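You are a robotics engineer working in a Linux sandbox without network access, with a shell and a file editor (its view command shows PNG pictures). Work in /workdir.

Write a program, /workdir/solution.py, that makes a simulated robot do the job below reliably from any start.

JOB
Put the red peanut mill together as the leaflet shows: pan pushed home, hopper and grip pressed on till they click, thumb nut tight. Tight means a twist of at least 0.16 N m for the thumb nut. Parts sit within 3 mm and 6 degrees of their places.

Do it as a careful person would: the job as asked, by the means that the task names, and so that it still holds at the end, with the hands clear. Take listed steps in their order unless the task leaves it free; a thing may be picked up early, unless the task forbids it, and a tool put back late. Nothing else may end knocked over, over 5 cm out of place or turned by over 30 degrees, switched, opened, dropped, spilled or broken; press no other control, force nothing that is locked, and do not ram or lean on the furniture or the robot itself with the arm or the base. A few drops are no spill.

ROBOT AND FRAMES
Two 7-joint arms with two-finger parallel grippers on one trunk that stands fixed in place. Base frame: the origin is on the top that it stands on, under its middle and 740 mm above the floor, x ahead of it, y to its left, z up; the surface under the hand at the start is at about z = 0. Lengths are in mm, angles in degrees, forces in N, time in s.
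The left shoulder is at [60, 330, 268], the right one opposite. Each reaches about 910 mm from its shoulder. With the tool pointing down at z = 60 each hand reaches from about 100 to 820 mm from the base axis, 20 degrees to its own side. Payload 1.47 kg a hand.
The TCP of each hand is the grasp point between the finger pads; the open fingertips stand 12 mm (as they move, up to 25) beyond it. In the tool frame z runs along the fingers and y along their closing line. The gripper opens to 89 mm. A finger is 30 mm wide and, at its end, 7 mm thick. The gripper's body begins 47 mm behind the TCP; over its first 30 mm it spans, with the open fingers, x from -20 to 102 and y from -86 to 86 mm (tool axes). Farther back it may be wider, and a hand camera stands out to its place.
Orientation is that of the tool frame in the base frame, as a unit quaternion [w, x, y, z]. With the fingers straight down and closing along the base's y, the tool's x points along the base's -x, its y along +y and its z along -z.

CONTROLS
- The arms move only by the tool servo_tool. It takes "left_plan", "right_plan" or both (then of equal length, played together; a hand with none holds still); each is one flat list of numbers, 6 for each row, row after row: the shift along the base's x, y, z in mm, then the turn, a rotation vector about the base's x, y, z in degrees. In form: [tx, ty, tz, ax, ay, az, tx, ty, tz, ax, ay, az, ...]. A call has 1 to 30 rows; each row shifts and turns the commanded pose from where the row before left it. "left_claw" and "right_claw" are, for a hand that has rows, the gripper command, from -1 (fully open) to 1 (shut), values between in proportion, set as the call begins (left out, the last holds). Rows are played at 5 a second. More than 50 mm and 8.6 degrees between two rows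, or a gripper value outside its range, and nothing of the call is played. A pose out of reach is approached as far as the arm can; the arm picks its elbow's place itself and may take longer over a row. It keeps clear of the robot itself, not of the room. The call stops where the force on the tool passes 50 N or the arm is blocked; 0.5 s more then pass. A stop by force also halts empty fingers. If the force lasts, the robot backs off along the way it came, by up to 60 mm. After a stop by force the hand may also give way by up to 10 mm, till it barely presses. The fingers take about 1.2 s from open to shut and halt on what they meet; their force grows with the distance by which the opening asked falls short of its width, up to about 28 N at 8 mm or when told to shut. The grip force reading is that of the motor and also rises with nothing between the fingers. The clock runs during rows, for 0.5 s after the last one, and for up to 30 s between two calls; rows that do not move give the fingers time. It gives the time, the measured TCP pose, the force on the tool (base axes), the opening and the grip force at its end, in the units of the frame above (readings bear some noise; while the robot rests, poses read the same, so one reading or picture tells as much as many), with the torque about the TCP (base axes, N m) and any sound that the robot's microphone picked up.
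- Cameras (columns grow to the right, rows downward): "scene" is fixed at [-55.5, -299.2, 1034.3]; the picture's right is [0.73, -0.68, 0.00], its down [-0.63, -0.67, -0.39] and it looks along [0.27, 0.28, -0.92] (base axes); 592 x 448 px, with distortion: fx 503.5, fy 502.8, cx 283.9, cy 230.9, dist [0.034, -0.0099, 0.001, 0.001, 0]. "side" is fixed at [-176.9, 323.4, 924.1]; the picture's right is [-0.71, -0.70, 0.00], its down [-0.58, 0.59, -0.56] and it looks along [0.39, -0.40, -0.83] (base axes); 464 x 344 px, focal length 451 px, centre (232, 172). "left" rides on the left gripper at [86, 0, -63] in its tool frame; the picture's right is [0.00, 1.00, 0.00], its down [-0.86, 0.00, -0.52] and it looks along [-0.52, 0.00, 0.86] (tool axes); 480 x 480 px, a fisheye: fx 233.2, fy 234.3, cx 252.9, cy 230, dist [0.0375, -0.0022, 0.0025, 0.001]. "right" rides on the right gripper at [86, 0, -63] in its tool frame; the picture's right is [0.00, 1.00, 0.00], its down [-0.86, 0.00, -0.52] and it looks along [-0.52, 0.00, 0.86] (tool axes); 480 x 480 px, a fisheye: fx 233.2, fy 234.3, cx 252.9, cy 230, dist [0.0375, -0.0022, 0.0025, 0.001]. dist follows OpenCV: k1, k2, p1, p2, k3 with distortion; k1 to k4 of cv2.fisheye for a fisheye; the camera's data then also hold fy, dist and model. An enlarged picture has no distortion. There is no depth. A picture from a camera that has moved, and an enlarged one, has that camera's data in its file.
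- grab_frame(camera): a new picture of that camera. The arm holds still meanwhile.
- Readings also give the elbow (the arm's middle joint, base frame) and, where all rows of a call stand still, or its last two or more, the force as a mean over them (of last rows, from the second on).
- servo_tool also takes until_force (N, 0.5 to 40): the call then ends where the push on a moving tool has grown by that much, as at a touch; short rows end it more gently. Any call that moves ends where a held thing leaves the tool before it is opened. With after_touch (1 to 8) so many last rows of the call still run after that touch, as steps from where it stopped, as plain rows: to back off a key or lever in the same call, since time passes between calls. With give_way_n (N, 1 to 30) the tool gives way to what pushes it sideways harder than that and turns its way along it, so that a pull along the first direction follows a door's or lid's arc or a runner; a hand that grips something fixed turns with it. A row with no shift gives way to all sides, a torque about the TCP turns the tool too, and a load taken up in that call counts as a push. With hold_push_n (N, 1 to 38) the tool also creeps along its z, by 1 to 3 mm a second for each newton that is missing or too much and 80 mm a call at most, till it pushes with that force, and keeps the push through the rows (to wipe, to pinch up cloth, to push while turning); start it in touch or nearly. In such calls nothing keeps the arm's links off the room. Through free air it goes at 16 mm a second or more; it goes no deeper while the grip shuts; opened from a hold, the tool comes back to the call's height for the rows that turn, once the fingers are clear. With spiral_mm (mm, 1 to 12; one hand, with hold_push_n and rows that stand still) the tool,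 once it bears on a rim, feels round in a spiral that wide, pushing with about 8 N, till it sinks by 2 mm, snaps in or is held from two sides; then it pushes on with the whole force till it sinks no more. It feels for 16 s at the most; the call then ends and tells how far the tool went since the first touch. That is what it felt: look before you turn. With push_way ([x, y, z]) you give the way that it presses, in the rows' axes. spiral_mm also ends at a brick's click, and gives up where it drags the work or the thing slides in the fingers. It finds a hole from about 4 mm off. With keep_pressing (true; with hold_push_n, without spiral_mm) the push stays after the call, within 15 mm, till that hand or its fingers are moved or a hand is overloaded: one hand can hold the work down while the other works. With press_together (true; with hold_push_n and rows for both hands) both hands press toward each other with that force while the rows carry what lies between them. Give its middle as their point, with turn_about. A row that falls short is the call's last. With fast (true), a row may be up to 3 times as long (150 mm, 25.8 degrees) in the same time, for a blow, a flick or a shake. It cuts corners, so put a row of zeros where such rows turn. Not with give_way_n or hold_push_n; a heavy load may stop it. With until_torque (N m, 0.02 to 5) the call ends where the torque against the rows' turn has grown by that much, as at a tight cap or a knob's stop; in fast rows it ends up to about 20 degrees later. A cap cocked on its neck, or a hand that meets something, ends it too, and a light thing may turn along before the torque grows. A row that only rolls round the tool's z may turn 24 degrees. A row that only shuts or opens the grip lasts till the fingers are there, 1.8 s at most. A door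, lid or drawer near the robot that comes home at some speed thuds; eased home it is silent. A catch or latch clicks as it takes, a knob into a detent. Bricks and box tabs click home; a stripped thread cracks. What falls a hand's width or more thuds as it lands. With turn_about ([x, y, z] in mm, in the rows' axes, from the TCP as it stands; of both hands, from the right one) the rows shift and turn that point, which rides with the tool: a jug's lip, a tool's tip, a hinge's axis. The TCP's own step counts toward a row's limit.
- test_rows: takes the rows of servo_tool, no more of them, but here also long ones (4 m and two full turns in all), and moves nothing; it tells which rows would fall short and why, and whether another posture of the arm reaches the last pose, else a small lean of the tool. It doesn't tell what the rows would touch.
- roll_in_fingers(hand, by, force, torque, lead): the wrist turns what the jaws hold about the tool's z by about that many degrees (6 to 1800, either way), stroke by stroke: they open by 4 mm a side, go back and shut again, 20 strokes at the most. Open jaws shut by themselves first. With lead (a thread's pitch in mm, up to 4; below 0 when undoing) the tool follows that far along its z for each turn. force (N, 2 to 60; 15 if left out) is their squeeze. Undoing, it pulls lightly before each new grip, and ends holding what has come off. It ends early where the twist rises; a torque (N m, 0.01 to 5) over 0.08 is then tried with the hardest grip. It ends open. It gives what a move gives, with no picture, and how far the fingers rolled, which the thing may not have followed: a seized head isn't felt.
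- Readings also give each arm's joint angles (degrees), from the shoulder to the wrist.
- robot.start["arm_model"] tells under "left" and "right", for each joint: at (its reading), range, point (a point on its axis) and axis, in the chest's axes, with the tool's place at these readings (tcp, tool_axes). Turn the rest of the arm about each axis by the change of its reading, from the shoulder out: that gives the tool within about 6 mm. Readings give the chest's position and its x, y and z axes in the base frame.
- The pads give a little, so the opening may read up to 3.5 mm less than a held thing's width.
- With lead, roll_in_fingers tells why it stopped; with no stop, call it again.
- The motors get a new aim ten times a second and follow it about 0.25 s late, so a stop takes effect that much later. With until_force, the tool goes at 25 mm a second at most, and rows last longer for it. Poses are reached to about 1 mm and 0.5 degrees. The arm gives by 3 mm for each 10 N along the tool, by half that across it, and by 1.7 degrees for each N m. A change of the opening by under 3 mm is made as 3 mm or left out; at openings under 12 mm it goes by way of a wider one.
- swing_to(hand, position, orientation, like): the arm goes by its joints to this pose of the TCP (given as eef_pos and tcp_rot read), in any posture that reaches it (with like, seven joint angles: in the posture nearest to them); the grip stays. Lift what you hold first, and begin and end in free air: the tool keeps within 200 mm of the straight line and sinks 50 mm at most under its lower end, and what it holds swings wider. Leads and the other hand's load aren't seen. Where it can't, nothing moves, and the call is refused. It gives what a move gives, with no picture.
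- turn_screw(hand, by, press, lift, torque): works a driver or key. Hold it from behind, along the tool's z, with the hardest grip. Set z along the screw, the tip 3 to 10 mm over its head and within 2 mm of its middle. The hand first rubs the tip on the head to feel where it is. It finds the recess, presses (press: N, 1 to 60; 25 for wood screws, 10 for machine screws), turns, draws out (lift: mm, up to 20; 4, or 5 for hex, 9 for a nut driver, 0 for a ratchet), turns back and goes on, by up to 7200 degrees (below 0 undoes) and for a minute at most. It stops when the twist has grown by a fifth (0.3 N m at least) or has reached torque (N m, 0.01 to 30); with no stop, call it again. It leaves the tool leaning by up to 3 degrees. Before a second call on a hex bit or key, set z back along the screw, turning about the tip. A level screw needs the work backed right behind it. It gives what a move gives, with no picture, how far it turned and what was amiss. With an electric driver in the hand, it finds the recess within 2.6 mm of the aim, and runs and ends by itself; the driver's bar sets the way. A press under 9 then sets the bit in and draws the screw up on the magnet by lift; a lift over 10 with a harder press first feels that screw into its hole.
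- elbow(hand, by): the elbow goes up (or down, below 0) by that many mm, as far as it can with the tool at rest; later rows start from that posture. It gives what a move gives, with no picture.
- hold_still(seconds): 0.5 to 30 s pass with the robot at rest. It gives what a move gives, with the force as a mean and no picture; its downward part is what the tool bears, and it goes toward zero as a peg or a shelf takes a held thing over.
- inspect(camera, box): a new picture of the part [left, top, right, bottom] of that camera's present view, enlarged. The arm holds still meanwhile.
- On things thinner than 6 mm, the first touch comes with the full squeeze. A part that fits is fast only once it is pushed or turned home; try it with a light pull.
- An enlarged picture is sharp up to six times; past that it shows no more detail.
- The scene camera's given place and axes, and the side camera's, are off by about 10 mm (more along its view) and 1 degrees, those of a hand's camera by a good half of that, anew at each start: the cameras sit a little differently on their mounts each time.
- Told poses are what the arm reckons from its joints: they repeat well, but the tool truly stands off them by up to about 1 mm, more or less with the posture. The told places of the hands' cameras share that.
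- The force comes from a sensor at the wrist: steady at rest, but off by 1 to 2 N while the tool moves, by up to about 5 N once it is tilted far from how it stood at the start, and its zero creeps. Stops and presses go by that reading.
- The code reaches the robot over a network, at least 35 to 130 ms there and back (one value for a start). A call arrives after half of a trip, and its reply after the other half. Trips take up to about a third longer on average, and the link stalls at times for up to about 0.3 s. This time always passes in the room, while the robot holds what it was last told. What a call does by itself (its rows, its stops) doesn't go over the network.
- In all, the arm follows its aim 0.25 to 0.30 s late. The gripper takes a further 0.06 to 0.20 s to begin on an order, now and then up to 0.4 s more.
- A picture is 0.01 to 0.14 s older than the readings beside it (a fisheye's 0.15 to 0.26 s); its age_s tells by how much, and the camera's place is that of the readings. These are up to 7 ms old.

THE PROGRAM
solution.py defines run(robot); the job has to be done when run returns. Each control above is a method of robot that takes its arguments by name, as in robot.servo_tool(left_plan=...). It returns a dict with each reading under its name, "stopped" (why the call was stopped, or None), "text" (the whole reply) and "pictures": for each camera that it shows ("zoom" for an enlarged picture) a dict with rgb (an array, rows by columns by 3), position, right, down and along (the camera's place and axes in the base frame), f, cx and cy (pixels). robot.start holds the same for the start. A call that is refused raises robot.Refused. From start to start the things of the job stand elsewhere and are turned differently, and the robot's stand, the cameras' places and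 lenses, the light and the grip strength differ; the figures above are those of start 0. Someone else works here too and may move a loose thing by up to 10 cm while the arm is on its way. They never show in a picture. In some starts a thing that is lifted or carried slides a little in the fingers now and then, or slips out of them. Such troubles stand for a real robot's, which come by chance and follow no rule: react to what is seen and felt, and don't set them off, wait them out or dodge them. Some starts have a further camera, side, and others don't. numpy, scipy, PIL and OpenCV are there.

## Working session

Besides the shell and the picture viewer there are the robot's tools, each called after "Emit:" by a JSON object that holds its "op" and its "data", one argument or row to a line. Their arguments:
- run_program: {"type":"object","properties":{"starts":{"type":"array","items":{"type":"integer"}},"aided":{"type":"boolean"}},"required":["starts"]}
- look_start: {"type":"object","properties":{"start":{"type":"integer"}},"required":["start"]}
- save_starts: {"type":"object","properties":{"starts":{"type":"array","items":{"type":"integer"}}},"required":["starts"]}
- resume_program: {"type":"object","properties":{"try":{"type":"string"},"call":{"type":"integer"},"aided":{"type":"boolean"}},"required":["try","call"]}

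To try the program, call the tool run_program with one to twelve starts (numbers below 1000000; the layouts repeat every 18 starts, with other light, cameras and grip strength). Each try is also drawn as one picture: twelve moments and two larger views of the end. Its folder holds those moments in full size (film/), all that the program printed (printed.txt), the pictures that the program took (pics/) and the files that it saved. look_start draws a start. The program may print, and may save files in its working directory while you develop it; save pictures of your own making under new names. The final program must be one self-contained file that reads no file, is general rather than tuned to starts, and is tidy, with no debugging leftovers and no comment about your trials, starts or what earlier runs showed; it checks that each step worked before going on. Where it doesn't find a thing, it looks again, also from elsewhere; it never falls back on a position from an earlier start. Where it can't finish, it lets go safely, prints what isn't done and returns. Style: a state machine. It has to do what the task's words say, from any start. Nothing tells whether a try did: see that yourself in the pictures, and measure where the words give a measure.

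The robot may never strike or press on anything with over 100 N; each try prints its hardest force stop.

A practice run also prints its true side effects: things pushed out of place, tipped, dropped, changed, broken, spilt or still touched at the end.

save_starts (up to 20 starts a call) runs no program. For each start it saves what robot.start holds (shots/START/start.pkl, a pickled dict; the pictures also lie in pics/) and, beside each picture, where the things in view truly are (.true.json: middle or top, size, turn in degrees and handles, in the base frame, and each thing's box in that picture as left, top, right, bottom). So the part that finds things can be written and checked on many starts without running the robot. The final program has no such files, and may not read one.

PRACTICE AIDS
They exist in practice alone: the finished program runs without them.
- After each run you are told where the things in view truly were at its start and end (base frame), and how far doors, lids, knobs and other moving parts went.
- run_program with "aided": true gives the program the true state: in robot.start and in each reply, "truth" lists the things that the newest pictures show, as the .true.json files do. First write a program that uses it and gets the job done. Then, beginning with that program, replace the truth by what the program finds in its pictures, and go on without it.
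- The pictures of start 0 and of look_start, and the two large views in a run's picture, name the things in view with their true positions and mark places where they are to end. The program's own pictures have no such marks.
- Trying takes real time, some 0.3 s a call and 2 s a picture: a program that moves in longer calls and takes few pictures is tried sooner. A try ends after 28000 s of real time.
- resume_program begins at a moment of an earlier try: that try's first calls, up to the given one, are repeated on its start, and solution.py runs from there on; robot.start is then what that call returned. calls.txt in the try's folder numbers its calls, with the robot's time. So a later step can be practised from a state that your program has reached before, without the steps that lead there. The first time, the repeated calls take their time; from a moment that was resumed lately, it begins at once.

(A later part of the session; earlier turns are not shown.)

Emit:
{"op": "run_program", "data": {
  "starts": [34,26,19,30]
}}

```text
start 34: the program ran to its end; ended at 715 s after 548 calls; force stops 0; side effects: none; picture: runs/028_start34/film.png
truly, at the start (base frame, mm): peanut mill middle [313.0, 29.0, 90.0], turned -175.0 degrees; catch pan middle [283.0, 168.0, 26.0], turned -92.0 degrees; ring burr middle [196.0, -105.0, 20.0], turned -77.0 degrees; auger middle [126.0, -224.0, 15.0], turned 106.0 degrees; hopper cover middle [138.0, 197.0, 9.0], turned -114.0 degrees; crank middle [422.0, -160.0, 25.0], turned -145.0 degrees; hopper middle [322.0, 266.0, 36.0], turned -98.0 degrees; thumb nut middle [438.0, 327.0, 16.0], turned -141.0 degrees; crank grip middle [403.0, -316.0, 14.0], turned -129.0 degrees; mill leaflet middle [610.0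, 25.0, 133.0], turned -90.0 degrees; mill board middle [335.0, 31.0, 12.0], turned -92.0 degrees
truly, at the end (base frame, mm): peanut mill middle [313.0, 29.0, 90.0], turned -175.0 degrees; catch pan middle [313.0, 26.0, 36.0], turned -175.0 degrees; ring burr middle [315.0, 9.0, 82.0], turned -175.0 degrees; auger middle [126.0, -224.0, 15.0], turned 106.0 degrees; hopper cover middle [138.0, 197.0, 9.0], turned -114.0 degrees; crank middle [422.0, -160.0, 25.0], turned -145.0 degrees; hopper middle [322.0, 266.0, 36.0], turned -98.0 degrees; thumb nut middle [438.0, 327.0, 16.0], turned -141.0 degrees; crank grip middle [403.0, -316.0, 14.0], turned -129.0 degrees
pan, carry: it has shifted in the fingers
auger, pick: no way was found
auger, pick: no way was found
auger, pick: no way was found
auger, pick: no way was found
auger, pick: no way was found
auger, pick: no way was found
auger, pick: no way was found
auger, pick: no way was found
auger, pick: no way was found
auger, pick: no way was found
Not done: auger, hopper, cover, crank, nut, grip

start 26: the program ran to its end; ended at 1201 s after 728 calls; force stops 0; side effects: none; picture: runs/028_start26/film.png
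truly, at the start (base frame, mm): peanut mill middle [346.0, 60.0, 90.0], turned 165.0 degrees; catch pan middle [201.0, 132.0, 25.0], turned -15.0 degrees; ring burr middle [192.0, -102.0, 18.0], turned 63.0 degrees; auger middle [447.0, -147.0, 54.0], turned 94.0 degrees; hopper cover middle [440.0, 271.0, 17.0], turned -156.0 degrees; crank middle [397.0, -83.0, 29.0], turned 165.0 degrees; hopper middle [357.0, 368.0, 36.0], turned 60.0 degrees; thumb nut middle [205.0, 353.0, 12.0], turned -101.0 degrees; crank grip middle [414.0, -228.0, 16.0], turned -143.0 degrees; mill board middle [347.0, 98.0, 12.0], turned -91.0 degrees; mill leaflet middle [611.0, 66.0, 133.0], turned -91.0 degrees
truly, at the end (base frame, mm): peanut mill middle [347.0, 60.0, 90.0], turned 165.0 degrees; catch pan middle [346.0, 57.0, 36.0], turned 165.0 degrees; ring burr middle [341.0, 40.0, 82.0], turned 164.0 degrees; auger middle [341.0, 41.0, 116.0], turned 163.0 degrees; hopper cover middle [341.0, 41.0, 140.0], turned 159.0 degrees; crank middle [307.0, 51.0, 147.0], turned 164.0 degrees; hopper middle [341.0, 40.0, 110.0], turned 14.0 degrees; thumb nut middle [341.0, 40.0, 169.0], turned 69.0 degrees; crank grip middle [269.0, 62.0, 177.0], turned -8.0 degrees; mill board middle [347.0, 98.0, 12.0], turned -91.0 degrees; mill leaflet middle [611.0, 66.0, 133.0], turned -91.0 degrees
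pan, pick: the pan isn't where it was
crank, pick: the crank isn't in the right hand
crank, pick: the crank isn't in the left hand
grip, carry: it has shifted in the fingers
The mill is assembled.

start 19: the program ran to its end; ended at 933 s after 522 calls; force stops 0; side effects: none; picture: runs/028_start19/film.png
truly, at the start (base frame, mm): peanut mill middle [279.0, 64.0, 90.0], turned -94.0 degrees; catch pan middle [256.0, 202.0, 26.0], turned 51.0 degrees; ring burr middle [226.0, -110.0, 20.0], turned 179.0 degrees; auger middle [285.0, -304.0, 15.0], turned -13.0 degrees; hopper cover middle [368.0, 298.0, 17.0], turned -7.0 degrees; crank middle [452.0, -94.0, 21.0], turned -82.0 degrees; hopper middle [283.0, 349.0, 36.0], turned -138.0 degrees; thumb nut middle [464.0, 184.0, 16.0], turned 37.0 degrees; crank grip middle [437.0, -341.0, 14.0], turned 117.0 degrees; mill leaflet middle [611.0, 8.0, 133.0], turned -91.0 degrees; mill board middle [329.0, 61.0, 12.0], turned -94.0 degrees
truly, at the end (base frame, mm): peanut mill middle [280.0, 64.0, 90.0], turned -94.0 degrees; catch pan middle [282.0, 65.0, 36.0], turned -94.0 degrees; ring burr middle [300.0, 63.0, 82.0], turned 86.0 degrees; auger middle [300.0, 63.0, 116.0], turned -97.0 degrees; hopper cover middle [300.0, 63.0, 140.0], turned -40.0 degrees; crank middle [295.0, 27.0, 163.0], turned -97.0 degrees; hopper middle [299.0, 63.0, 110.0], turned 173.0 degrees; thumb nut middle [299.0, 63.0, 169.0], turned -130.0 degrees; crank grip middle [290.0, -12.0, 177.0], turned 108.0 degrees
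pan, carry: it has shifted in the fingers
The mill is assembled.

start 30: the program ran to its end; ended at 1159 s after 686 calls; force stops 0; side effects: none; picture: runs/028_start30/film.png
truly, at the start (base frame, mm): peanut mill middle [226.0, -114.0, 90.0], turned -87.0 degrees; catch pan middle [117.0, 114.0, 25.0], turned 12.0 degrees; ring burr middle [340.0, -435.0, 17.0], turned -144.0 degrees; auger middle [157.0, -497.0, 15.0], turned 2.0 degrees; hopper cover middle [368.0, 175.0, 17.0], turned -72.0 degrees; crank middle [375.0, -217.0, 26.0], turned -165.0 degrees; hopper middle [255.0, 105.0, 36.0], turned -20.0 degrees; thumb nut middle [401.0, 44.0, 16.0], turned 106.0 degrees; crank grip middle [474.0, -324.0, 14.0], turned -158.0 degrees; mill leaflet middle [555.0, -90.0, 133.0], turned -87.0 degrees; mill board middle [276.0, -111.0, 12.0], turned -87.0 degrees
truly, at the end (base frame, mm): peanut mill middle [226.0, -114.0, 90.0], turned -87.0 degrees; catch pan middle [229.0, -114.0, 36.0], turned -87.0 degrees; ring burr middle [246.0, -113.0, 82.0], turned -86.0 degrees; auger middle [246.0, -113.0, 116.0], turned 4.0 degrees; hopper cover middle [246.0, -112.0, 140.0], turned -114.0 degrees; crank middle [249.0, -149.0, 163.0], turned -86.0 degrees; hopper middle [246.0, -113.0, 110.0], turned -31.0 degrees; thumb nut middle [246.0, -113.0, 169.0], turned -59.0 degrees; crank grip middle [252.0, -189.0, 177.0], turned -147.0 degrees
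pan, press: it wasn't felt to go home
burr, pick: the burr isn't in the right hand
burr, pick: the burr isn't in the right hand
crank, carry: the left arm was held up: stopped (left hand): the held thing left the tool; the commanded pose is now the measured one
The mill is assembled.
```

View /workdir/runs/028_start26/film.png

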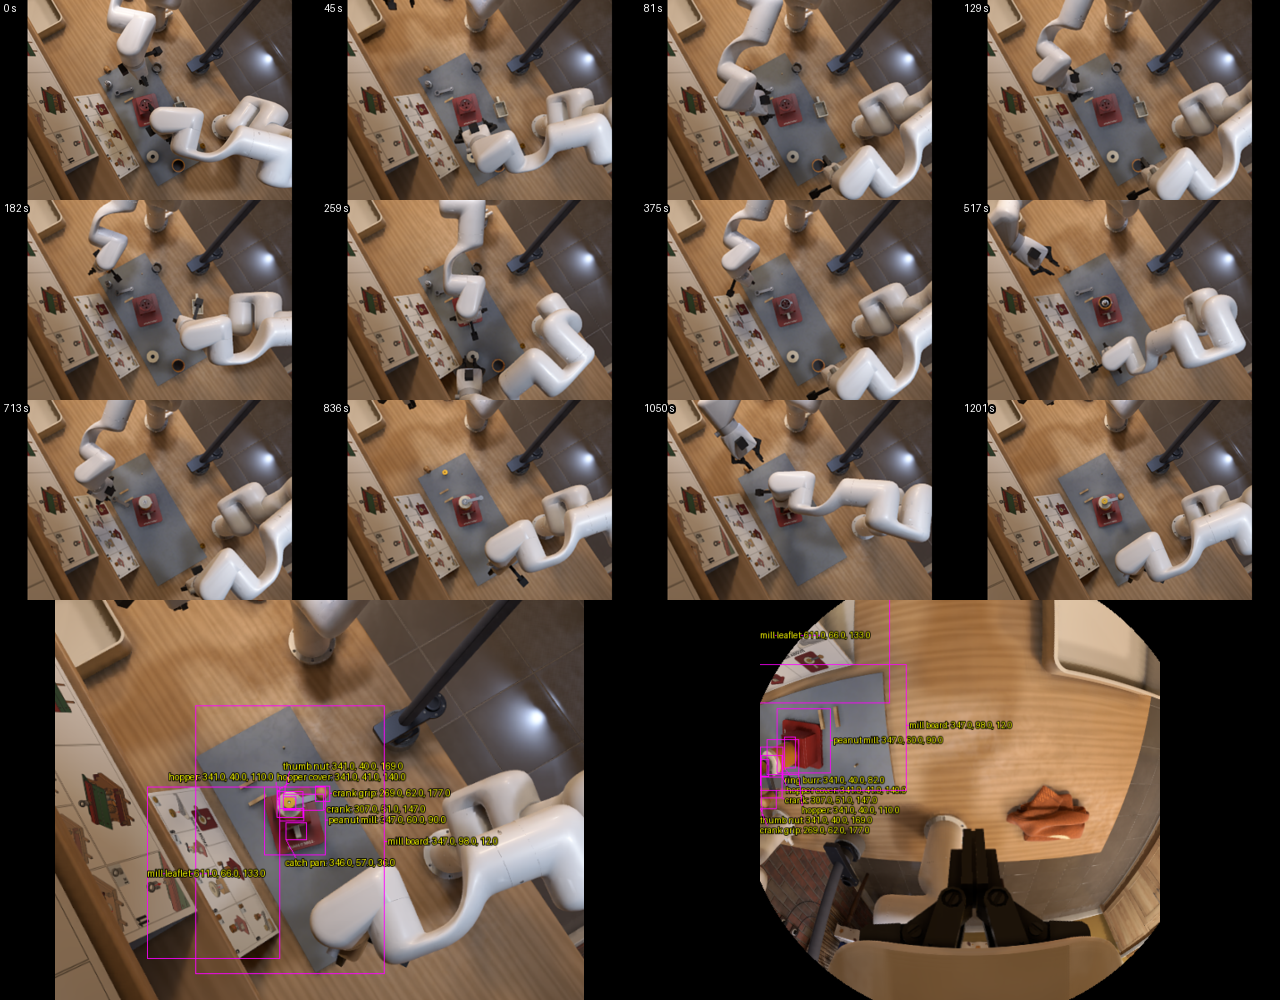

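```bash
cd /workdir; grep -n "" runs/028_start26/log.txt | sed -n '1,400p' | awk '/crank|nut|grip|PRINT/ || p {print; if ($0 ~ /crank gauge/) p=1}' | cut -c1-230
```

```text
8:   examine 88 crank [0.63, 0.67] n726 [397. -84.  30.] tilt 0 yaw 165 
11:   examine 106 nut [0.66, 0.76] n359 [204.9 353.5  14.3] tilt 49 yaw 171 
12:   examine 112 grip [0.71, 0.72] n430 [ 414.1 -228.2   16.6] tilt 104 yaw 118 
17:  PRINT pan, pick: the pan isn't where it was
102:379 crank gauge (sim 547, real 623)
103:   gauge 388 square [0.75, 0.55] n466 [ 0.  -0.4  0.7] [-0.  -0.  22.5] 
104:   square -37.5
105:388 crank pick (sim 561, real 633)
106:   begin right cost 1.8 w29 yaw 15 lean 0 at [-0.  -0.  26.5] q [43, -2, -10, 129, 0, 53, 33]
107:   confirm 396 crank [0.65] n361 [ 0.7 -0.3 -0.4] [ 0.  -0.5  0. ] 
108:   confirm 399 crank [0.58] n354 [0.4 0.2 0. ] [ 0.1 -0.1 -0. ] 
109:   > 401 r  p [430.0, -93.8, 42.3] F [0.1, 0.1, 0.3] w 28.8
110:   > 403 r ['heard: thud', 'stopped in row 4 (right hand): the held thing left the tool'] p [431.2, -93.5, 152.7] F [0.4, 0.4, 0.2] w 0.0
111:  PRINT crank, pick: the crank isn't in the right hand
112:!! TROUBLE
113:404 crank recover (sim 592, real 661)
114:405 crank seek (sim 594, real 663)
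115:   examine 417 crank [0.3, 0.21] n398 [453.2 -46.9  15.5] tilt 28 yaw 118 
116:   examine 429 crank [0.56, 0.54] n714 [439.2 -43.3  30.6] tilt 10 yaw 121 
117:   examine 429 crank [0.56, 0.54] n714 [439.2 -43.3  30.6] tilt 10 yaw 121 
118:429 crank gauge (sim 620, real 692)
119:   gauge 441 square [0.74, 0.55] n466 [ 0.  -0.4  0.6] [  0.   -0.  -22.2] 
120:   square -37.2
121:441 crank pick (sim 638, real 707)
122:   begin left cost 2.0 w29 yaw 0 lean 0 at [-0.   0.  26.5] q [52, 31, -7, 84, 1, 75, -14]
123:   confirm 445 crank [0.57] n391 [ 1.1 -0.8 -0.3] [-0.4 -0.4  0.2] 
124:   confirm 448 crank [0.46] n352 [ 0.2  0.  -0.3] [-0.2 -0.1 -0. ] 
125:   > 450 l  p [459.1, -75.5, 36.4] F [-0.6, -0.2, 0.3] w 28.8
126:   > 451 l ['stopped in row 2 (left hand): the held thing left the tool'] p [458.5, -75.1, 61.9] F [-0.2, -0.2, 0.2] w 0.0
127:  PRINT crank, pick: the crank isn't in the left hand
128:!! TROUBLE
129:453 crank recover (sim 660, real 726)
130:454 crank seek (sim 662, real 727)
131:   examine 470 crank [0.54, 0.56] n715 [440.8 -44.8  30.5] tilt 10 yaw 122 
132:470 crank gauge (sim 683, real 749)
133:   gauge 477 square [0.65, 0.6] n473 [ 0.3 -0.4  0.7] [ 0.  -0.  22.7] 
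134:   square -37.3
135:477 crank pick (sim 700, real 764)
136:   begin right cost 2.1 w29 yaw 0 lean 0 at [-0.   0.  26.5] q [34, 6, -6, 121, 13, 55, 79]
137:   confirm 481 crank [0.63] n392 [ 0.3  0.1 -0.3] [-0.6 -0.4 -0.1] 
138:   confirm 484 crank [0.61] n351 [ 0.4 -0.5 -0.1] [-0.5 -0.   0. ] 
139:   > 486 r  p [460.0, -76.2, 36.7] F [0.1, 0.1, 0.5] w 28.4
140:488 crank carry (sim 730, real 794)
141:   POSTURE OFF 490 [ 60.  -0.  -7. 119.  -0.  61. 106.] [46.7, -0.4, 6.2, 119.0, 0.0, 61.5, 105.5]
142:   begin right cost 0.2 to [  0.    0.  143.3] tilt 0 q [60, 0, -7, 119, 0, 61, 106]
143:   measure 494 crank [0.43, 0.4] n676 [-3.1  2.4 -0.5] [ 8.9 13.1  0.5] [0.50/838 [ 0.7 -0.8  1.9]] [0.45/956 [-0.8  0.5 -0. ]]
144:494 crank insert (sim 736, real 802)
145:   measure 498 crank [0.43, 0.49] n675 [-0.7 -0.   0.5] [ 0.1 -0.  -0.1] [0.49/773 [ 0.6 -0.5  1.4]] [0.46/514 [ 0.2  0.5 -0.8]]
146:   ease 511 -24.3:0.4 -21.9:0.5 -20.7:0.7 -18.0:0.1 -15.7:0.3 -14.5:0.1 -11.7:0.3 -10.5:0.2 -5.9:0.3 -3.6:0.3 -2.4:0.1 -1.4:0.5/F2,1
147:   ease 521 0.0:0.3 0.0:0.3/F-2,0 0.0:0.3 0.0:0.4/F-2,1 0.0:0.3/F-2,0 0.0:0.3/F-2,1 0.0:0.3/F-2,0 0.0:0.2/F-1,1 0.0:0.1 0.0:0.1/F-2,0
148:523 crank verify (sim 763, real 842)
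149:   verify 526 crank [0.5, 0.47] n680 [-0.2 -0.2  0.2] [ 0.3  3.6 -1.8] [0.55/586 [ 0.2 -0.1  1.7]] [0.46/843 [-0.7  1.3  0.5]]
150:526 nut pick (sim 764, real 845)
151:   REFUSED swing_to it found no way there; nothing moved [75. 39. -0. 75. 16. 58. 76.]
152:   REFUSED swing_to it found no way there; nothing moved [ 85.  30.  -7.  95.  -1.  34. 102.]
153:   REFUSED swing_to it found no way there; nothing moved [  65.   44.    6.   70.   27.   65. -114.]
154:   begin right cost 9.2 w27 yaw -30 lean 75 at [-15.3   8.9  26.7] q [66, 30, 7, 95, 42, 41, 58]
155:   confirm 541 nut [0.76] n186 [-3.3  1.8 -0.2] [ 0.2 -0.7 -0.1] 
156:   confirm 544 nut [0.71] n196 [ 0.1  0.4 -0.4] [ 0.  -0.2  0. ] 
157:   > 546 r  p [204.7, 343.2, 38.0] F [0.2, -0.1, 0.0] w 26.0
158:548 nut carry (sim 802, real 880)
159:548 nut set_down (sim 802, real 880)
160:   begin right cost 7.9 to [-57.1 198.    4.5] tilt 30 q [21, -18, -17, 152, 44, 64, 53]
161:   measure 554 nut [0.47, 0.58] n418 [ 1.9 -3.3 -0.2] [0.6 0.5 0.1] 
162:   > 560 r ['stopped in row 1 (right hand): touch'] p [345.2, -171.8, 45.0] F [0.5, -0.1, 0.3] w 26.0
163:   ease 560 -12.2:1.0 -8.1:1.0 -5.9:0.3 -4.6:0.1 -4.4:0.1
164:   examine 569 nut [0.8, 0.83] n340 [ 344.7 -166.2   17.3] tilt 0 yaw -0 
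165:569 nut pick (sim 832, real 914)
166:   begin left cost 1.4 w27 yaw 120 lean 0 at [ 0.  -0.  27.1] q [65, 23, -6, 98, 3, 59, -2]
167:   confirm 573 nut [0.67] n173 [ 0.7 -0.3  0.3] [-0.3 -0.4 -0. ] 
168:   confirm 576 nut [0.64] n168 [-0.1  0.2 -0.2] [-0.1  0.1 -0. ] 
169:   > 578 l  p [344.9, -166.2, 37.5] F [-1.0, -0.5, 0.6] w 26.8
170:580 nut carry (sim 856, real 938)
171:   begin left cost 0.1 to [  0.   0. 163.] tilt 0 q [54, -12, -8, 131, -2, 61, 2]
172:   crank [0.5, 0.48] n476 [-0.1 -0.2  0.3] [ 1.9  3.8 -2. ]
173:   measure 585 nut [0.6, 0.46] n283 [-0.1  1.  -2.1] [-0.4  0.4  0. ] [0.53/866 [-0.5  0.3  1.3]] [0.48/1093 [-0.3 -1.9  0.7]]
174:585 nut insert (sim 862, real 949)
175:   crank [0.49, 0.53] n445 [-0.  -0.2  0.2] [ 2.4  3.7 -1.8]
176:   measure 589 nut [0.57, 0.51] n283 [ 0.2 -0.2 -0.2] [ 0.3 -0.2  0. ] [0.53/749 [-0.1  1.3  1.2]] [0.55/774 [ 0.4 -0.8  0.7]]
177:   ease 594 -5.8:0.6 -4.5:0.1 -1.9:0.2 0.4:0.5
178:   > 595 roll_in_fingers ['fingers rolled: 1060.0', 'strokes: 7']
179:   > 596 roll_in_fingers ['fingers rolled: 890.0', 'strokes: 6']
180:   > 597 roll_in_fingers ['fingers rolled: 362.0', 'strokes: 5', 'stopped: the twist at the wrist rose to the torque asked for']
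181:599 nut verify (sim 1046, real 1272)
182:   crank [0.4, 0.54] n552 [ 0.  -0.1  0. ] [ 1.1  3.  -1.7]
183:   verify 602 nut [0.63, 0.71] n363 [-0.2  0.1 -0.4] [0.1 0.3 0. ] [0.47/995 [0.1 1.1 1.5]] [0.51/804 [ 0.6 -1.2  1.1]]
184:602 grip pick (sim 1047, real 1275)
185:   begin right cost 4.2 w29 yaw 0 lean 60 at [-20.8   0.   30.9] q [5, 0, -14, 134, 41, 73, -130]
186:   confirm 607 grip [0.72] n229 [-0.6  1.9  0.2] [0.  0.  1.2] 
187:   confirm 610 grip [0.7] n226 [0.3 0.  0. ] [0.  0.  0.1] 
188:   > 612 r  p [418.6, -246.2, 33.9] F [0.9, 0.1, -0.1] w 28.4
189:614 grip carry (sim 1072, real 1302)
190:   begin right cost 1.3 to [ 75.5  -2.5 150.1] tilt 3 q [39, 10, -5, 118, 51, 86, 47]
191:   crank [0.41, 0.35] n345 [ 0.1 -0.3  0.1] [ 0.5  2.9 -1.5]
192:   measure 622 grip [0.48, 0.44] n366 [8.6 0.9 0.4] [  5.8 -16.6  -1.6] [0.48/472 [ 2.4 -0.8  0.5]] [0.42/538 [ 0.9  1.8 -0.3]]
193:  PRINT grip, carry: it has shifted in the fingers
194:!! TROUBLE
195:622 grip recover (sim 1084, real 1318)
196:622 grip carry (sim 1084, real 1318)
197:   begin right cost 1.4 to [ 75.5  -2.3 150.3] tilt 3 q [39, 6, -6, 123, 55, 83, 35]
198:   crank [0.47, 0.34] n305 [ 0.2 -0.3  0.1] [ 0.2  2.8 -1.4]
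199:   measure 629 grip [0.48, 0.43] n372 [-0.1  0.8 -0.3] [ 0.7 -0.2  0.1] [0.54/434 [ 1.  -2.2  0.4]] [0.42/616 [-0.3 -0.1 -0.3]]
200:629 grip insert (sim 1093, real 1332)
201:   crank [0.4, 0.39] n255 [ 0.3 -0.1  0.1] [ 0.6  2.9 -1.6]
202:   measure 633 grip [0.44, 0.47] n330 [ 0.7 -0.3 -0. ] [-0.2 -0.8  0.1] [0.53/354 [ 1.  -1.5  0.6]] [0.43/616 [-0.6  1.   0.2]]
203:   ease 645 -19.8:0.3 -17.8:0.4 -16.4:0.9 -14.4:0.6 -11.8:0.2 -9.6:0.2 -8.5:0.1 -5.7:0.1 -3.5:0.3 -2.4:0.3 -0.6:0.4
204:647 grip verify (sim 1110, real 1352)
205:   crank [0.58, 0.55] n181 [ 0.3 -0.2  0.2] [ 0.5  3.  -1.5]
206:   verify 650 grip [0.41, 0.43] n299 [-0.1 -0.1 -0.2] [-0.3 -1.1  0. ] [0.60/354 [ 1.3 -1.9  0.4]] [0.48/622 [-0.3  0.8  0.1]]
207:650 grip press (sim 1112, real 1355)
208:   > 651 r  p [285.1, 49.7, 224.6] F [0.9, 0.0, -0.6] w 0.0
209:   begin right cost 0.1 (0, 0) q [70, -7, -6, 114, -4, 72, -7]
210:   ease 670 -1.5:0.4 -0.2:0.3 1.6:0.2 2.6:0.2/F2,0 2.9:0.5/F4,1 3.2:1.1/F7,2 3.8:1.2/F10,2 4.3:1.5/F13,3 4.9:1.8/F18,4 5.3:2.2/F21,5 5.5:2.3/F25,5 5.8:2.5/F31,6
211:672 grip verify (sim 1140, real 1398)
212:   verify 674 grip [0.47] n208 [-0.7 -0.7 -0. ] [-1.5  0.1  0.1] [0.47/1133 [-0.3 -1.   1.3]]
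213:674 grip press (sim 1141, real 1400)
214:   begin right cost 0.1 (0, 0) q [70, -7, -6, 114, -4, 72, -7]
215:   ease 691 -1.9:0.4 0.4:0.7 1.4:0.9 2.0:0.3/F2,0 2.8:0.3/F3,0 3.5:0.9/F7,2 3.8:1.1/F9,2 4.2:1.3/F13,2 4.7:1.6/F16,3 5.2:1.8/F21,4 5.5:2.1/F24,4 6.2:2.3/F30,5
216:693 grip verify (sim 1162, real 1437)
217:   verify 695 grip [0.46] n207 [-1.3 -0.2  0.6] [-0.9  0.   0. ] [0.47/1125 [-0.2 -1.2  1.3]]
218:695 grip press (sim 1163, real 1439)
219:   begin right cost 0.1 (0, 0) q [70, -7, -6, 114, -4, 72, -7]
220:   ease 712 -1.7:0.3 -0.4:0.4 1.4:0.3 1.9:0.2/F2,1 2.9:0.5/F3,2 3.3:0.6/F6,2 3.7:1.0/F9,2 4.1:1.6/F13,4 4.6:2.0/F16,4 5.3:2.6/F20,5 5.6:2.7/F25,5 5.8:2.7/F29,6
221:714 grip verify (sim 1184, real 1474)
222:   verify 716 grip [0.49] n206 [-1.3 -0.3  0.4] [-1.3  0.1  0.1] [0.47/1128 [ 0.2 -1.2  1.4]]
223:716 None review (sim 1185, real 1475)
224:716 pan verify (sim 1185, real 1475)
225:   verify 723 pan [0.35, 0.48] n397 [0.  8.5 0.2] [-0.9 -0.1 -0.2] [0.56/555 [-0.8  0.2  0.1]] [0.53/703 [-1.1  0.2  1. ]]
226:723 None review (sim 1196, real 1486)
227:  PRINT The mill is assembled.
228:end 725 sim 1201.2 real 1489 {'pan': 1, 'crank': 2, 'grip': 1} mill [340.9  40.5   8. ] 164.9
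```

```bash
cd /workdir; grep -n "" runs/028_start34/log.txt | awk '/pan pick/{p=1} p' | cut -c1-200 | head -75
```

```text
15:132 pan pick (sim 186, real 184)
16:   begin right cost 1.9 w14 yaw 90 lean 0 at [ -0.  -24.   35.6] q [75, 15, -4, 108, 1, 57, -108]
17:   confirm 136 pan [0.65] n502 [-0.9 -0.5  0.5] [-0.2 -0.3 -0.3] 
18:   confirm 139 pan [0.59] n307 [-0.2  0.   0. ] [ 0.  -0.1 -0. ] 
19:   > 141 r  p [237.4, 169.5, 44.5] F [0.2, 0.2, 0.3] w 14.0
20:143 pan carry (sim 211, real 213)
21:   begin right cost 0.8 to [  0.  -59.   11.5] tilt 0 q [68, 14, -6, 100, 1, 66, -33]
22:   measure 148 pan [0.4, 0.43] n526 [ -0.1  -1.9 -11.9] [ 0.   0.3 -0.7] [0.51/276 [-0.1 -0.5  0.2]] [0.55/485 [ 0.1  0.6 -0.7]]
23:  PRINT pan, carry: it has shifted in the fingers
24:!! TROUBLE
25:148 pan recover (sim 216, real 223)
26:148 pan carry (sim 216, real 223)
27:   begin right cost 0.7 to [ -0.  -59.   11.5] tilt 0 q [68, 13, -6, 99, 2, 68, -34]
28:   measure 153 pan [0.39, 0.5] n543 [ 0.3 -0.2  0.2] [ 0.  -0.5 -0.3] [0.56/264 [ 0.1 -0.5  0.1]] [0.54/487 [ 0.1  0.5 -0.7]]
29:153 pan insert (sim 221, real 229)
30:   measure 158 pan [0.43, 0.65] n506 [-0.4  0.2 -0.7] [-0.1 -0.1  0.7] [0.61/168 [-0.3 -0.7  0.8]] [0.63/377 [ 0.   0.5 -0.6]]
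31:   ease 172 -59.4:0.9 -58.5:0.7 -56.3:0.4 -54.0:0.2 -51.9:0.2 -49.5:0.1 -48.7:0.5 -31.9:0.3 -15.2:0.4 -5.5:0.7 -4.8:0.4 -2.3:0.7 -0.1:0.3
32:174 pan verify (sim 254, real 264)
33:   verify 177 pan [0.67, 0.5] n546 [-0.   0.7  0.1] [ 0.1 -0.   0.5] [0.55/482 [ 0.1 -0.6  0.3]] [0.65/431 [ 0.5  0.8 -0.4]]
34:177 pan press (sim 255, real 266)
35:   > 178 r  p [308.1, 88.7, 239.1] F [0.0, 0.0, 0.1] w 0.0
36:   begin right cost 0.4 (0, 0) q [67, 11, -6, 111, 1, 59, -34]
37:   ease 188 -0.8:0.6 -0.0:0.5 1.4:0.1 1.9:0.2/F2,0 2.2:0.8/F5,0
38:190 pan verify (sim 280, real 289)
39:   verify 192 pan [0.59] n241 [-0.1 -0.6  0.4] [ 0.9  0.3 -0.2] [0.60/303 [-0.8 -0.9  0.4]]
40:192 burr pick (sim 281, real 290)
41:   POSTURE OFF 194 [ 83.  -2.  -6. 132. -18.  92. -20.] [69.0, -2.2, 7.5, 132.1, -17.9, 91.4, -19.9]
42:   begin right cost 3.3 w51 yaw 180 lean 45 at [ 5.1 -0.  40.1] q [83, -2, -6, 132, -18, 92, -20]
43:   confirm 196 burr [0.66] n454 [-0.1 -0.2 -0.1] [-0.   0.1  0.1] 
44:   confirm 199 burr [0.63] n405 [0.1 0.3 0.2] [ 0.1  0.  -0. ] 
45:   > 201 r  p [195.4, -99.9, 48.3] F [-0.6, -0.1, 0.2] w 50.8
46:203 burr carry (sim 303, real 314)
47:   begin right cost 1.0 to [ 0.  0. 62.] tilt 0 q [41, 22, -3, 92, 25, 105, 31]
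48:   measure 212 burr [0.58, 0.56] n682 [-0.7 -0.1 -0.7] [-0.3 -0.4  2.5] [0.57/474 [ 0.1 -0.6 -0.3]] [0.61/557 [-0.5 -0.2 -0.2]]
49:212 burr insert (sim 317, real 334)
50:   measure 216 burr [0.59, 0.71] n669 [ 0.6 -0.2 -0.4] [-0.  -0.   0.2] [0.53/301 [-0.2 -0.4  0.3]] [0.58/399 [-0.1  0.6 -0. ]]
51:   ease 226 -16.1:0.3 -14.4:0.6 -12.1:0.2 -10.3:0.3/F1,2 -7.8:0.0 -6.4:0.2 -3.8:0.4 -1.5:0.4 -1.4:0.6/F4,2
52:228 burr verify (sim 340, real 363)
53:   verify 231 burr [0.62, 0.62] n813 [-0.3 -0.2  0.7] [ 0.1 -0.1  0.1] [0.48/397 [ 0.2 -0.3 -0.4]] [0.58/490 [ 0.2  0.5 -0.3]]
54:231 auger pick (sim 341, real 366)
55:   REFUSED swing_to it found no way there; nothing moved [ 79.   9.   4. 123.  18.  33. -96.]
56:   REFUSED swing_to it found no way there; nothing moved [  73.   21.    3.  104.   32.   59. -105.]
57:   REFUSED swing_to it found no way there; nothing moved [ 74.  21.   2. 104.  33.  59.  74.]
58:   REFUSED swing_to it found no way there; nothing moved [ 85.   9.  -2. 123.  20.  34.  83.]
59:   REFUSED swing_to it found no way there; nothing moved [77. 36. -1. 77. 15. 83. 91.]
60:   REFUSED swing_to it found no way there; nothing moved [ 89.   9.  -4. 122.  -6.  36. 105.]
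61:   REFUSED swing_to it found no way there; nothing moved [ 85.  20.  -3. 101.  -1.  60. -81.]
62:   REFUSED swing_to it found no way there; nothing moved [  66.   15.    6.  118.   58.   53. -137.]
63:  PRINT auger, pick: no way was found
64:!! TROUBLE
65:250 auger recover (sim 376, real 395)
66:250 auger seek (sim 376, real 395)
67:   examine 266 auger [0.52, 0.48] n463 [ 126.2 -223.5   15.5] tilt 92 yaw 44 
68:266 auger pick (sim 401, real 418)
69:   REFUSED swing_to it found no way there; nothing moved [ 81.   9.   3. 122.  18.  34. -96.]
70:   REFUSED swing_to it found no way there; nothing moved [  72.   21.    4.  103.   32.   59. -105.]
71:   REFUSED swing_to it found no way there; nothing moved [ 74.  21.   2. 103.  32.  59.  75.]
72:   REFUSED swing_to it found no way there; nothing moved [ 85.   9.  -2. 122.  19.  34.  83.]
73:   REFUSED swing_to it found no way there; nothing moved [77. 36. -1. 76. 15. 83. 91.]
74:   REFUSED swing_to it found no way there; nothing moved [ 89.   9.  -4. 121.  -6.  36. 105.]
75:   REFUSED swing_to it found no way there; nothing moved [ 85.  21.  -3. 100.  -1.  60. -81.]
76:   REFUSED swing_to it found no way there; nothing moved [  66.   15.    6.  118.   57.   53. -136.]
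77:  PRINT auger, pick: no way was found
78:!! TROUBLE
79:282 auger recover (sim 427, real 442)
80:282 auger seek (sim 427, real 442)
81:   examine 298 auger [0.53, 0.48] n462 [ 126.2 -223.3   15.9] tilt 92 yaw 9 
82:298 auger pick (sim 453, real 465)
83:   REFUSED swing_to it found no way there; nothing moved [ 76.   8.   8. 124.  18.  32. -96.]
84:   REFUSED swing_to it found no way there; nothing moved [  73.   20.    3.  105.   33.   58. -106.]
85:   REFUSED swing_to it found no way there; nothing moved [ 74.  20.   2. 105.  33.  58.  74.]
86:   REFUSED swing_to it found no way there; nothing moved [ 85.   8.  -2. 124.  20.  32.  83.]
87:   REFUSED swing_to it found no way there; nothing moved [77. 35. -2. 79. 15. 81. 91.]
88:   REFUSED swing_to it found no way there; nothing moved [ 85.  19.  -3. 102.  -1.  58. -81.]
89:   REFUSED swing_to it found no way there; nothing moved [ 89.   8.  -4. 123.  -7.  34. 106.]
```

```bash
cd /workdir; grep -n "" runs/028_start30/log.txt | awk '/pan pick/{p=1} p' | cut -c1-200 | grep -v "confirm" | head -150
```

```text
12:110 pan pick (sim 165, real 165)
13:   begin left cost 8.2 w52 yaw 90 lean 15 at [-0.  35.1 30.7] q [90, -37, -1, 158, -10, 74, 17]
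16:   > 119 l  p [111.7, 125.5, 38.2] F [0.2, 0.4, 0.0] w 52.0
17:121 pan carry (sim 188, real 188)
18:   begin left cost 1.9 to [ -0.  -99.   11.5] tilt 0 q [90, -2, -5, 122, -17, 61, -84]
19:   POSTURE OFF 127 [ 92. -87.  -5. 134. -21.  53.  34.] [37.5, -52.2, -16.1, 104.3, -133.8, -70.1, 156.3]
20:   REFUSED swing_to it found no way there; nothing moved [137. -27.  24.  98. -33. 138. -64.]
21:   measure 135 pan [0.51, 0.59] n673 [ 0.2  0.5 -0.5] [ 0.  -0.6 -0.5] [0.59/174 [0.2 0.4 0.1]] [0.59/453 [ 0.7 -0.5  0.1]]
22:135 pan insert (sim 212, real 225)
23:   measure 140 pan [0.55, 0.51] n623 [-0.3 -0.5 -1.1] [0.3 0.  0.1] [0.64/242 [-0.3  0.3  1. ]] [0.61/412 [-0.1 -0.1 -0.1]]
24:   measure 144 pan [0.54, 0.5] n613 [0.1 0.  0.1] [0. 0. 0.] [0.63/242 [-0.1  0.3  0.9]] [0.62/411 [-0.  -0.2 -0. ]]
25:   ease 156 -20.3:0.6 -17.8:0.4 -16.2:0.6 -13.6:0.5 -11.7:0.4 -10.3:0.3 -7.7:0.4 -6.3:0.6 -4.3:0.3 -1.9:0.5 -0.3:0.2
26:158 pan verify (sim 244, real 260)
27:   verify 161 pan [0.71, 0.63] n680 [0.1 1.1 0.2] [0.  0.1 0.2] [0.64/293 [-0.3  0.3  0.3]] [0.62/298 [-0.  -0.3 -0.1]]
28:161 pan press (sim 245, real 262)
29:   > 162 l  p [183.2, -116.4, 224.5] F [0.0, 0.6, -0.1] w 0.0
30:   REFUSED swing_to it found no way there; nothing moved [ 83.  -0.   2. 125.   0.  56.  -2.]
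31:   begin left cost 1.7 (22, 15) q [81, 0, 1, 124, 0, 56, -95]
32:   > 169 l ['stopped in row 7 (left hand): touch'] p [149.7, -118.7, 60.4] F [0.2, 0.3, 0.0] w 21.9
33:   > 170 l ['stopped in row 5 (left hand): touch'] p [161.7, -116.7, 60.3] F [-0.1, 1.0, -0.2] w 21.9
34:   ease 170 -13.6:1.2
35:  PRINT pan, press: it wasn't felt to go home
36:!! TROUBLE
37:172 pan recover (sim 270, real 280)
38:172 pan verify (sim 270, real 280)
39:   verify 181 pan [0.47, 0.58] n611 [  0.2 -16.9  -0.1] [ 0.5 -0.1  0.4] [0.56/443 [-0.3  0.5  0.4]] [0.64/540 [0.1 0.3 0.9]]
40:181 pan press (sim 284, real 294)
41:   > 182 l  p [343.3, 398.8, 373.1] F [-0.1, 0.6, -0.1] w 0.0
42:   begin left cost 0.5 (0, 0) q [85, 0, -4, 124, 0, 56, -95]
43:   ease 195 -1.2:0.3 0.4:0.4 1.8:0.1 2.0:0.2/F2,0 2.0:0.6/F4,0
44:197 pan verify (sim 316, real 325)
45:   verify 199 pan [0.67] n204 [ 0.2 -0.4  0.2] [ 0.7  0.1 -0. ] [0.65/260 [ 0.6 -0.5  0.4]]
46:199 burr pick (sim 317, real 327)
47:   begin right cost 3.0 w51 yaw 0 lean 45 at [-5.1  0.  40.1] q [10, 1, -17, 128, -20, 87, -40]
50:   > 208 r  p [344.7, -437.5, 46.4] F [-0.9, -0.3, 1.0] w 50.8
51:   > 210 r ['heard: thud', 'stopped in row 4 (right hand): the held thing left the tool'] p [350.1, -444.0, 173.9] F [-0.3, -0.2, 0.5] w 35.5
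52:  PRINT burr, pick: the burr isn't in the right hand
53:!! TROUBLE
54:211 burr recover (sim 340, real 353)
55:212 burr seek (sim 341, real 354)
56:   examine 224 burr [0.75, 0.81] n926 [ 394.7 -457.1   12.9] tilt 0 yaw 91 
57:224 burr pick (sim 355, real 370)
58:   begin right cost 3.5 w51 yaw 90 lean 45 at [-0.  -5.1 40.1] q [0, 20, -15, 105, -7, 99, -15]
61:   > 232 r  p [400.0, -456.8, 40.3] F [-1.5, -0.2, 0.9] w 50.8
62:   > 234 r ['stopped in row 1 (right hand): the held thing left the tool'] p [400.5, -457.0, 109.3] F [-1.3, -0.2, 0.9] w 30.4
63:  PRINT burr, pick: the burr isn't in the right hand
64:!! TROUBLE
65:235 burr recover (sim 378, real 395)
66:236 burr seek (sim 380, real 396)
67:   examine 248 burr [0.75, 0.81] n924 [ 395.3 -455.6   12.8] tilt 0 yaw 90 
68:248 burr pick (sim 393, real 412)
69:   begin right cost 3.6 w51 yaw 90 lean 45 at [-0.  -5.1 40.1] q [0, 20, -15, 105, -6, 99, -15]
72:   > 256 r  p [401.0, -455.1, 40.4] F [-1.8, 0.0, 1.2] w 50.8
73:258 burr carry (sim 415, real 435)
74:   begin right cost 0.6 to [ 0.  0. 62.] tilt 0 q [40, -3, -9, 123, 20, 100, 25]
75:   POSTURE OFF 266 [ 34. -70.   6. 121.   8. 123. -34.] [61.0, -67.9, 3.3, 121.8, 2.1, 121.4, -11.5]
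76:   measure 271 burr [0.61, 0.58] n759 [-0.1 -0.4  0.5] [ 0.5  0.  -0.2] [0.55/501 [ 0.5 -0.  -0.4]] [0.59/698 [-0.2 -0.5 -0.2]]
77:271 burr insert (sim 433, real 459)
78:   measure 275 burr [0.65, 0.63] n708 [ 0.  -0.4 -0.5] [-0.  -0.  -0.8] [0.60/242 [ 0.1 -0.   0.2]] [0.55/513 [-0.2 -0.2  0.4]]
79:   ease 285 -15.6:0.8 -14.0:0.4 -12.1:0.2 -9.5:0.3 -7.9:0.1 -6.1:0.3 -3.6:0.2 -2.4:0.3 -1.4:0.5/F5,1
80:287 burr verify (sim 456, real 487)
81:   verify 290 burr [0.68, 0.59] n800 [-0.4  0.3  0.4] [0.  0.1 0.7] [0.58/363 [ 0.8  0.1 -0.1]] [0.59/613 [-0.3  0.   0.7]]
82:290 auger pick (sim 457, real 490)
83:   begin right cost 4.5 w19 yaw -15 lean 75 at [-19.9   5.3  81.8] q [-34, -24, -19, 149, -12, 77, -142]
86:   > 299 r  p [168.4, -532.5, 34.4] F [-1.5, 0.3, 0.8] w 18.9
87:301 auger carry (sim 483, real 514)
88:   begin right cost 1.6 to [ 0.  0. 62.] tilt 0 q [21, 5, -11, 124, 41, 116, 31]
89:   measure 315 auger [0.42, 0.44] n231 [-10.8 -17.4  -0.2] [-12.2   7.4  -0. ] [0.56/132 [ 0.9 -0.4 -0.3]] [0.51/1028 [ 0.  -0.3  0.8]]
90:315 auger insert (sim 506, real 543)
91:   measure 319 auger [0.39, 0.6] n232 [ 0.4  0.7 -0.5] [ 1.6 -0.6  0.1] [0.58/257 [ 0.8 -0.3 -0.1]] [0.50/917 [0.2 0.  0.5]]
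92:   measure 323 auger [0.4, 0.59] n230 [ 0.1  0.3 -0. ] [-0.1  0.1 -0. ] [0.61/235 [ 0.9 -0.5  0. ]] [0.48/920 [-0.1  0.   0.5]]
93:   ease 340 -105.9:0.4 -104.2:0.4 -101.5:0.2 -100.1:0.1 -97.8:0.2 -95.9:0.1 -94.2:0.3 -80.2:0.3 -64.0:0.2 -48.4:0.4 -31.6:0.4 -15.9:0.4 -5.7:0.4 -4.4:0.4 -1.5:0.2 -0.8:0.0/F4,0
94:342 auger verify (sim 536, real 579)
95:   verify 345 auger [0.61, 0.52] n155 [ 0.3  1.1 -0.4] [ 0.6 -0.  -0. ] [0.46/57 [ 0.7  0.  -0.1]] [0.53/832 [-0.3  0.1  0. ]]
96:345 hopper pick (sim 537, real 581)
97:   begin right cost 1.2 w59 yaw -120 lean 15 at [ 1.8  3.1 55.4] q [70, 16, -6, 101, 3, 78, 4]
100:   > 357 r  p [257.0, 109.1, 63.5] F [0.1, -0.1, 0.2] w 58.0
101:359 hopper carry (sim 569, real 614)
102:   begin right cost 0.2 to [ 0.  0. 74.] tilt 0 q [57, -23, -7, 135, -2, 84, 3]
103:   measure 365 hopper [0.68, 0.62] n503 [ 1.3 -1.   0.5] [-0.  -0.1  0. ] [0.52/803 [-0.3  0.8  0.3]] [0.52/697 [-0.8 -0.6 -0. ]]
104:365 hopper insert (sim 576, real 624)
105:   measure 369 hopper [0.65, 0.51] n507 [-0.4  0.3 -0.1] [-0.1  0.1  0. ] [0.51/484 [0.  0.3 0.7]] [0.53/522 [-0.3 -1.2 -0.2]]
106:   measure 373 hopper [0.67, 0.51] n506 [-0.   0.1 -0. ] [0.1 0.  0. ] [0.52/497 [0.2 1.  0.7]] [0.53/526 [ 0.2 -0.4  0.2]]
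107:   ease 383 -16.5:0.5 -13.7:0.4 -11.6:0.5 -10.2:0.6 -7.7:0.9 -6.3:0.5 -4.0:0.3 -2.9:0.3/F3,0 -2.6:0.9/F8,2
108:385 hopper verify (sim 600, real 658)
109:   verify 388 hopper [0.75, 0.7] n522 [-0.8  0.1  1.8] [-0.1  0.1  0. ] [0.56/501 [0.2 0.6 0.5]] [0.51/384 [-0.1 -0.8 -0.1]]
110:388 hopper press (sim 601, real 660)
111:   begin left cost 0.2 (46, 0) q [73, 1, -6, 110, 0, 68, -5]
112:   > 402 l ['heard: snap'] p [245.8, -115.0, 161.7] F [-2.4, 6.0, 19.5] w 40.8
113:   ease 402 -0.9:0.3 -0.3:0.1 0.1:1.0/F4,1 0.2:0.9/F7,1 0.3:1.1/F10,2 0.5:1.2/F13,2 0.8:1.4/F20,6
114:   > 403 l ['stopped in row 1 (left hand): the held thing left the tool'] p [245.8, -111.4, 163.7] F [0.7, 0.8, 0.0] w 43.5
115:405 hopper verify (sim 628, real 685)
116:   verify 407 hopper [0.81] n269 [ 0.2 -0.   1. ] [ 0.1  0.  -0. ] [0.46/550 [0.3 0.8 0.1]]
117:407 cover pick (sim 629, real 686)
118:   begin left cost 2.1 w59 yaw 150 lean 0 at [ 0.  -0.  29.9] q [36, -20, -9, 147, -3, 53, -1]
121:   > 416 l  p [369.2, 175.2, 38.8] F [0.5, 1.0, 0.4] w 58.8
122:418 cover carry (sim 653, real 706)
123:   begin left cost 0.2 to [  0.   0. 123.] tilt 0 q [73, 3, -6, 115, 0, 62, -5]
124:   measure 424 cover [0.56, 0.44] n705 [-0.3  0.1  0.2] [ 0.3 -0.1  0. ] [0.54/702 [0.5 0.8 0.3]] [0.57/746 [ 0.5  0.9 -0.1]]
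125:424 cover insert (sim 660, real 715)
126:   measure 428 cover [0.57, 0.48] n703 [ 0.3  0.2 -0.4] [-0.   0.1 -0. ] [0.52/580 [-0.4 -0.2  0.6]] [0.65/413 [ 0.  -0.2  0.3]]
127:   ease 442 -31.4:0.7 -30.4:0.5 -28.2:0.1 -25.6:0.1 -24.2:0.1 -21.9:0.2 -20.0:0.1 -17.9:0.2 -15.6:0.2 -6.0:0.1 -4.7:0.2 -2.2:0.2 -1.5:0.4/F3,1
128:444 cover verify (sim 680, real 738)
129:   verify 447 cover [0.6, 0.62] n610 [0.2 0.1 0.7] [-0.1  0.3  0. ] [0.54/551 [-0.2  0.   0.4]] [0.54/513 [-0.   0.2  0.1]]
130:447 crank gauge (sim 682, real 741)
131:   gauge 457 square [0.75, 0.62] n448 [-0.5 -0.1  0.6] [  0.1   0.1 -29.4] 
132:   square -29.4
133:457 crank pick (sim 695, real 751)
134:   begin left cost 2.7 w29 yaw -135 lean 15 at [-4.3 -4.3 28.8] q [64, 31, -7, 87, -4, 58, -58]
137:   > 470 l  p [412.1, -198.5, 39.9] F [0.5, 0.8, 0.0] w 28.7
138:472 crank carry (sim 724, real 777)
139:   > 474 swing_to ['heard: thud', 'stopped (left hand): the held thing left the tool; the commanded pose is now the measured one']
140:   POSTURE OFF 474 [73. 14. -6. 99.  0. 82. -4.] [64.2, 25.7, -3.1, 85.0, -7.4, 68.7, -46.5]
141:  PRINT crank, carry: the left arm was held up: stopped (left hand): the held thing left the tool; the commanded pose is now the measured one
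142:!! TROUBLE
143:474 crank recover (sim 726, real 780)
144:475 crank seek (sim 728, real 781)
145:   examine 491 crank [0.78, 0.75] n720 [ 362.4 -203.2   21.2] tilt 0 yaw 172 
146:491 crank gauge (sim 749, real 800)
147:   gauge 497 square [0.75, 0.62] n448 [-0.5  0.1  0.6] [  0.1   0.  -14.4] 
148:   square -29.4
149:497 crank pick (sim 756, real 807)
150:   begin right cost 2.6 w29 yaw -30 lean 0 at [-6.1  3.5 28. ] q [30, -16, -11, 144, -4, 52, 60]
153:   > 506 r  p [402.3, -211.9, 34.8] F [-0.3, 0.1, -0.1] w 28.7
154:508 crank carry (sim 780, real 826)
155:   begin right cost 0.4 to [  0.    0.  143.3] tilt 0 q [55, -36, -5, 150, -3, 66, 18]
156:   measure 516 crank [0.57, 0.53] n406 [-0.1  0.8  1. ] [ 0.8  0.7 -0.4] [0.54/784 [-0.4  0.8  1.2]] [0.52/813 [ 0.2  0.6 -0.1]]
157:516 crank insert (sim 789, real 838)
158:   measure 520 crank [0.48, 0.56] n417 [-0.5  0.1 -0.2] [ 0.  -0.  -0.3] [0.54/691 [-0.1 -0.   0.9]] [0.54/517 [0.8 0.9 0.6]]
159:   > 530 r ['stopped in row 1 (right hand): touch'] p [252.4, -109.3, 186.7] F [-0.7, -0.3, 0.4] w 28.7
160:   ease 530 -23.8:0.2 -22.5:0.4 -19.6:0.5 -18.3:0.2 -15.7:0.4 -14.5:0.4 -12.0:0.4 -9.8:0.2 -9.4:0.8
161:   measure 534 crank [0.48, 0.58] n416 [ 0.1  0.1 -0. ] [-0.3  0.4 -0. ] [0.55/686 [-0.7 -0.4  0.9]] [0.54/588 [0.5 0.4 0.4]]
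162:   > 538 r ['stopped in row 1 (right hand): touch'] p [251.3, -108.6, 186.4] F [-0.6, -0.4, -0.7] w 28.7
163:   ease 538 -11.9:0.4 -10.0:0.2 -9.1:0.3
164:   measure 542 crank [0.47, 0.61] n402 [-0.1 -0.1  0.1] [-1.  -0.7  0. ] [0.57/680 [-0.5 -0.4  0.8]] [0.54/586 [0.6 0.4 0.4]]
165:   ease 549 -11.9:0.4 -9.8:0.9 -6.1:0.5 -4.8:0.5 -2.4:0.3 -0.5:0.4/F1,2
166:   ease 557 0.0:2.3 0.0:1.9 -0.1:1.4/F0,2 -0.1:1.2 -0.1:1.0 -0.1:0.7 -0.1:0.5/F1,4 -0.2:0.5
167:559 crank verify (sim 828, real 895)
168:   verify 562 crank [0.63, 0.59] n570 [0.5 0.2 0. ] [ 1.8  3.5 -0. ] [0.58/645 [-0.3  0.1  1.2]] [0.60/428 [1.  0.8 0.6]]
169:562 nut pick (sim 829, real 898)
170:   begin left cost 1.3 w27 yaw 135 lean 0 at [ 0.  -0.  27.1] q [49, 0, -9, 128, 1, 52, -6]
173:   > 570 l  p [401.9, 42.9, 38.3] F [0.7, 1.3, 0.0] w 26.9
174:572 nut carry (sim 851, real 922)
175:   POSTURE OFF 575 [ 73.   2.  -6. 116.   0.  62.  -5.] [57.6, 2.4, 9.5, 115.8, -0.3, 61.9, -4.5]
176:   begin left cost 0.1 to [  0.   0. 163.] tilt 0 q [73, 2, -6, 116, 0, 62, -5]
177:   crank [0.64, 0.56] n648 [0.3 0.2 0.2] [ 1.8  3.8 -0.4]
178:   measure 579 nut [0.67, 0.51] n336 [-0.8 -0.5 -2.9] [ 1.  -0.1  0. ] [0.56/973 [-0.1 -1.2  1.2]] [0.52/1069 [ 0.  -1.2 -0.1]]
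179:579 nut insert (sim 860, real 936)
180:   crank [0.58, 0.65] n533 [0.2 0.3 0.2] [ 1.8  4.  -0.5]
181:   measure 583 nut [0.63, 0.54] n333 [ 0.1 -0.  -0.3] [0.1 0.2 0. ] [0.52/769 [0.3 0.1 1.2]] [0.57/694 [ 0.7 -0.2  0.3]]
```

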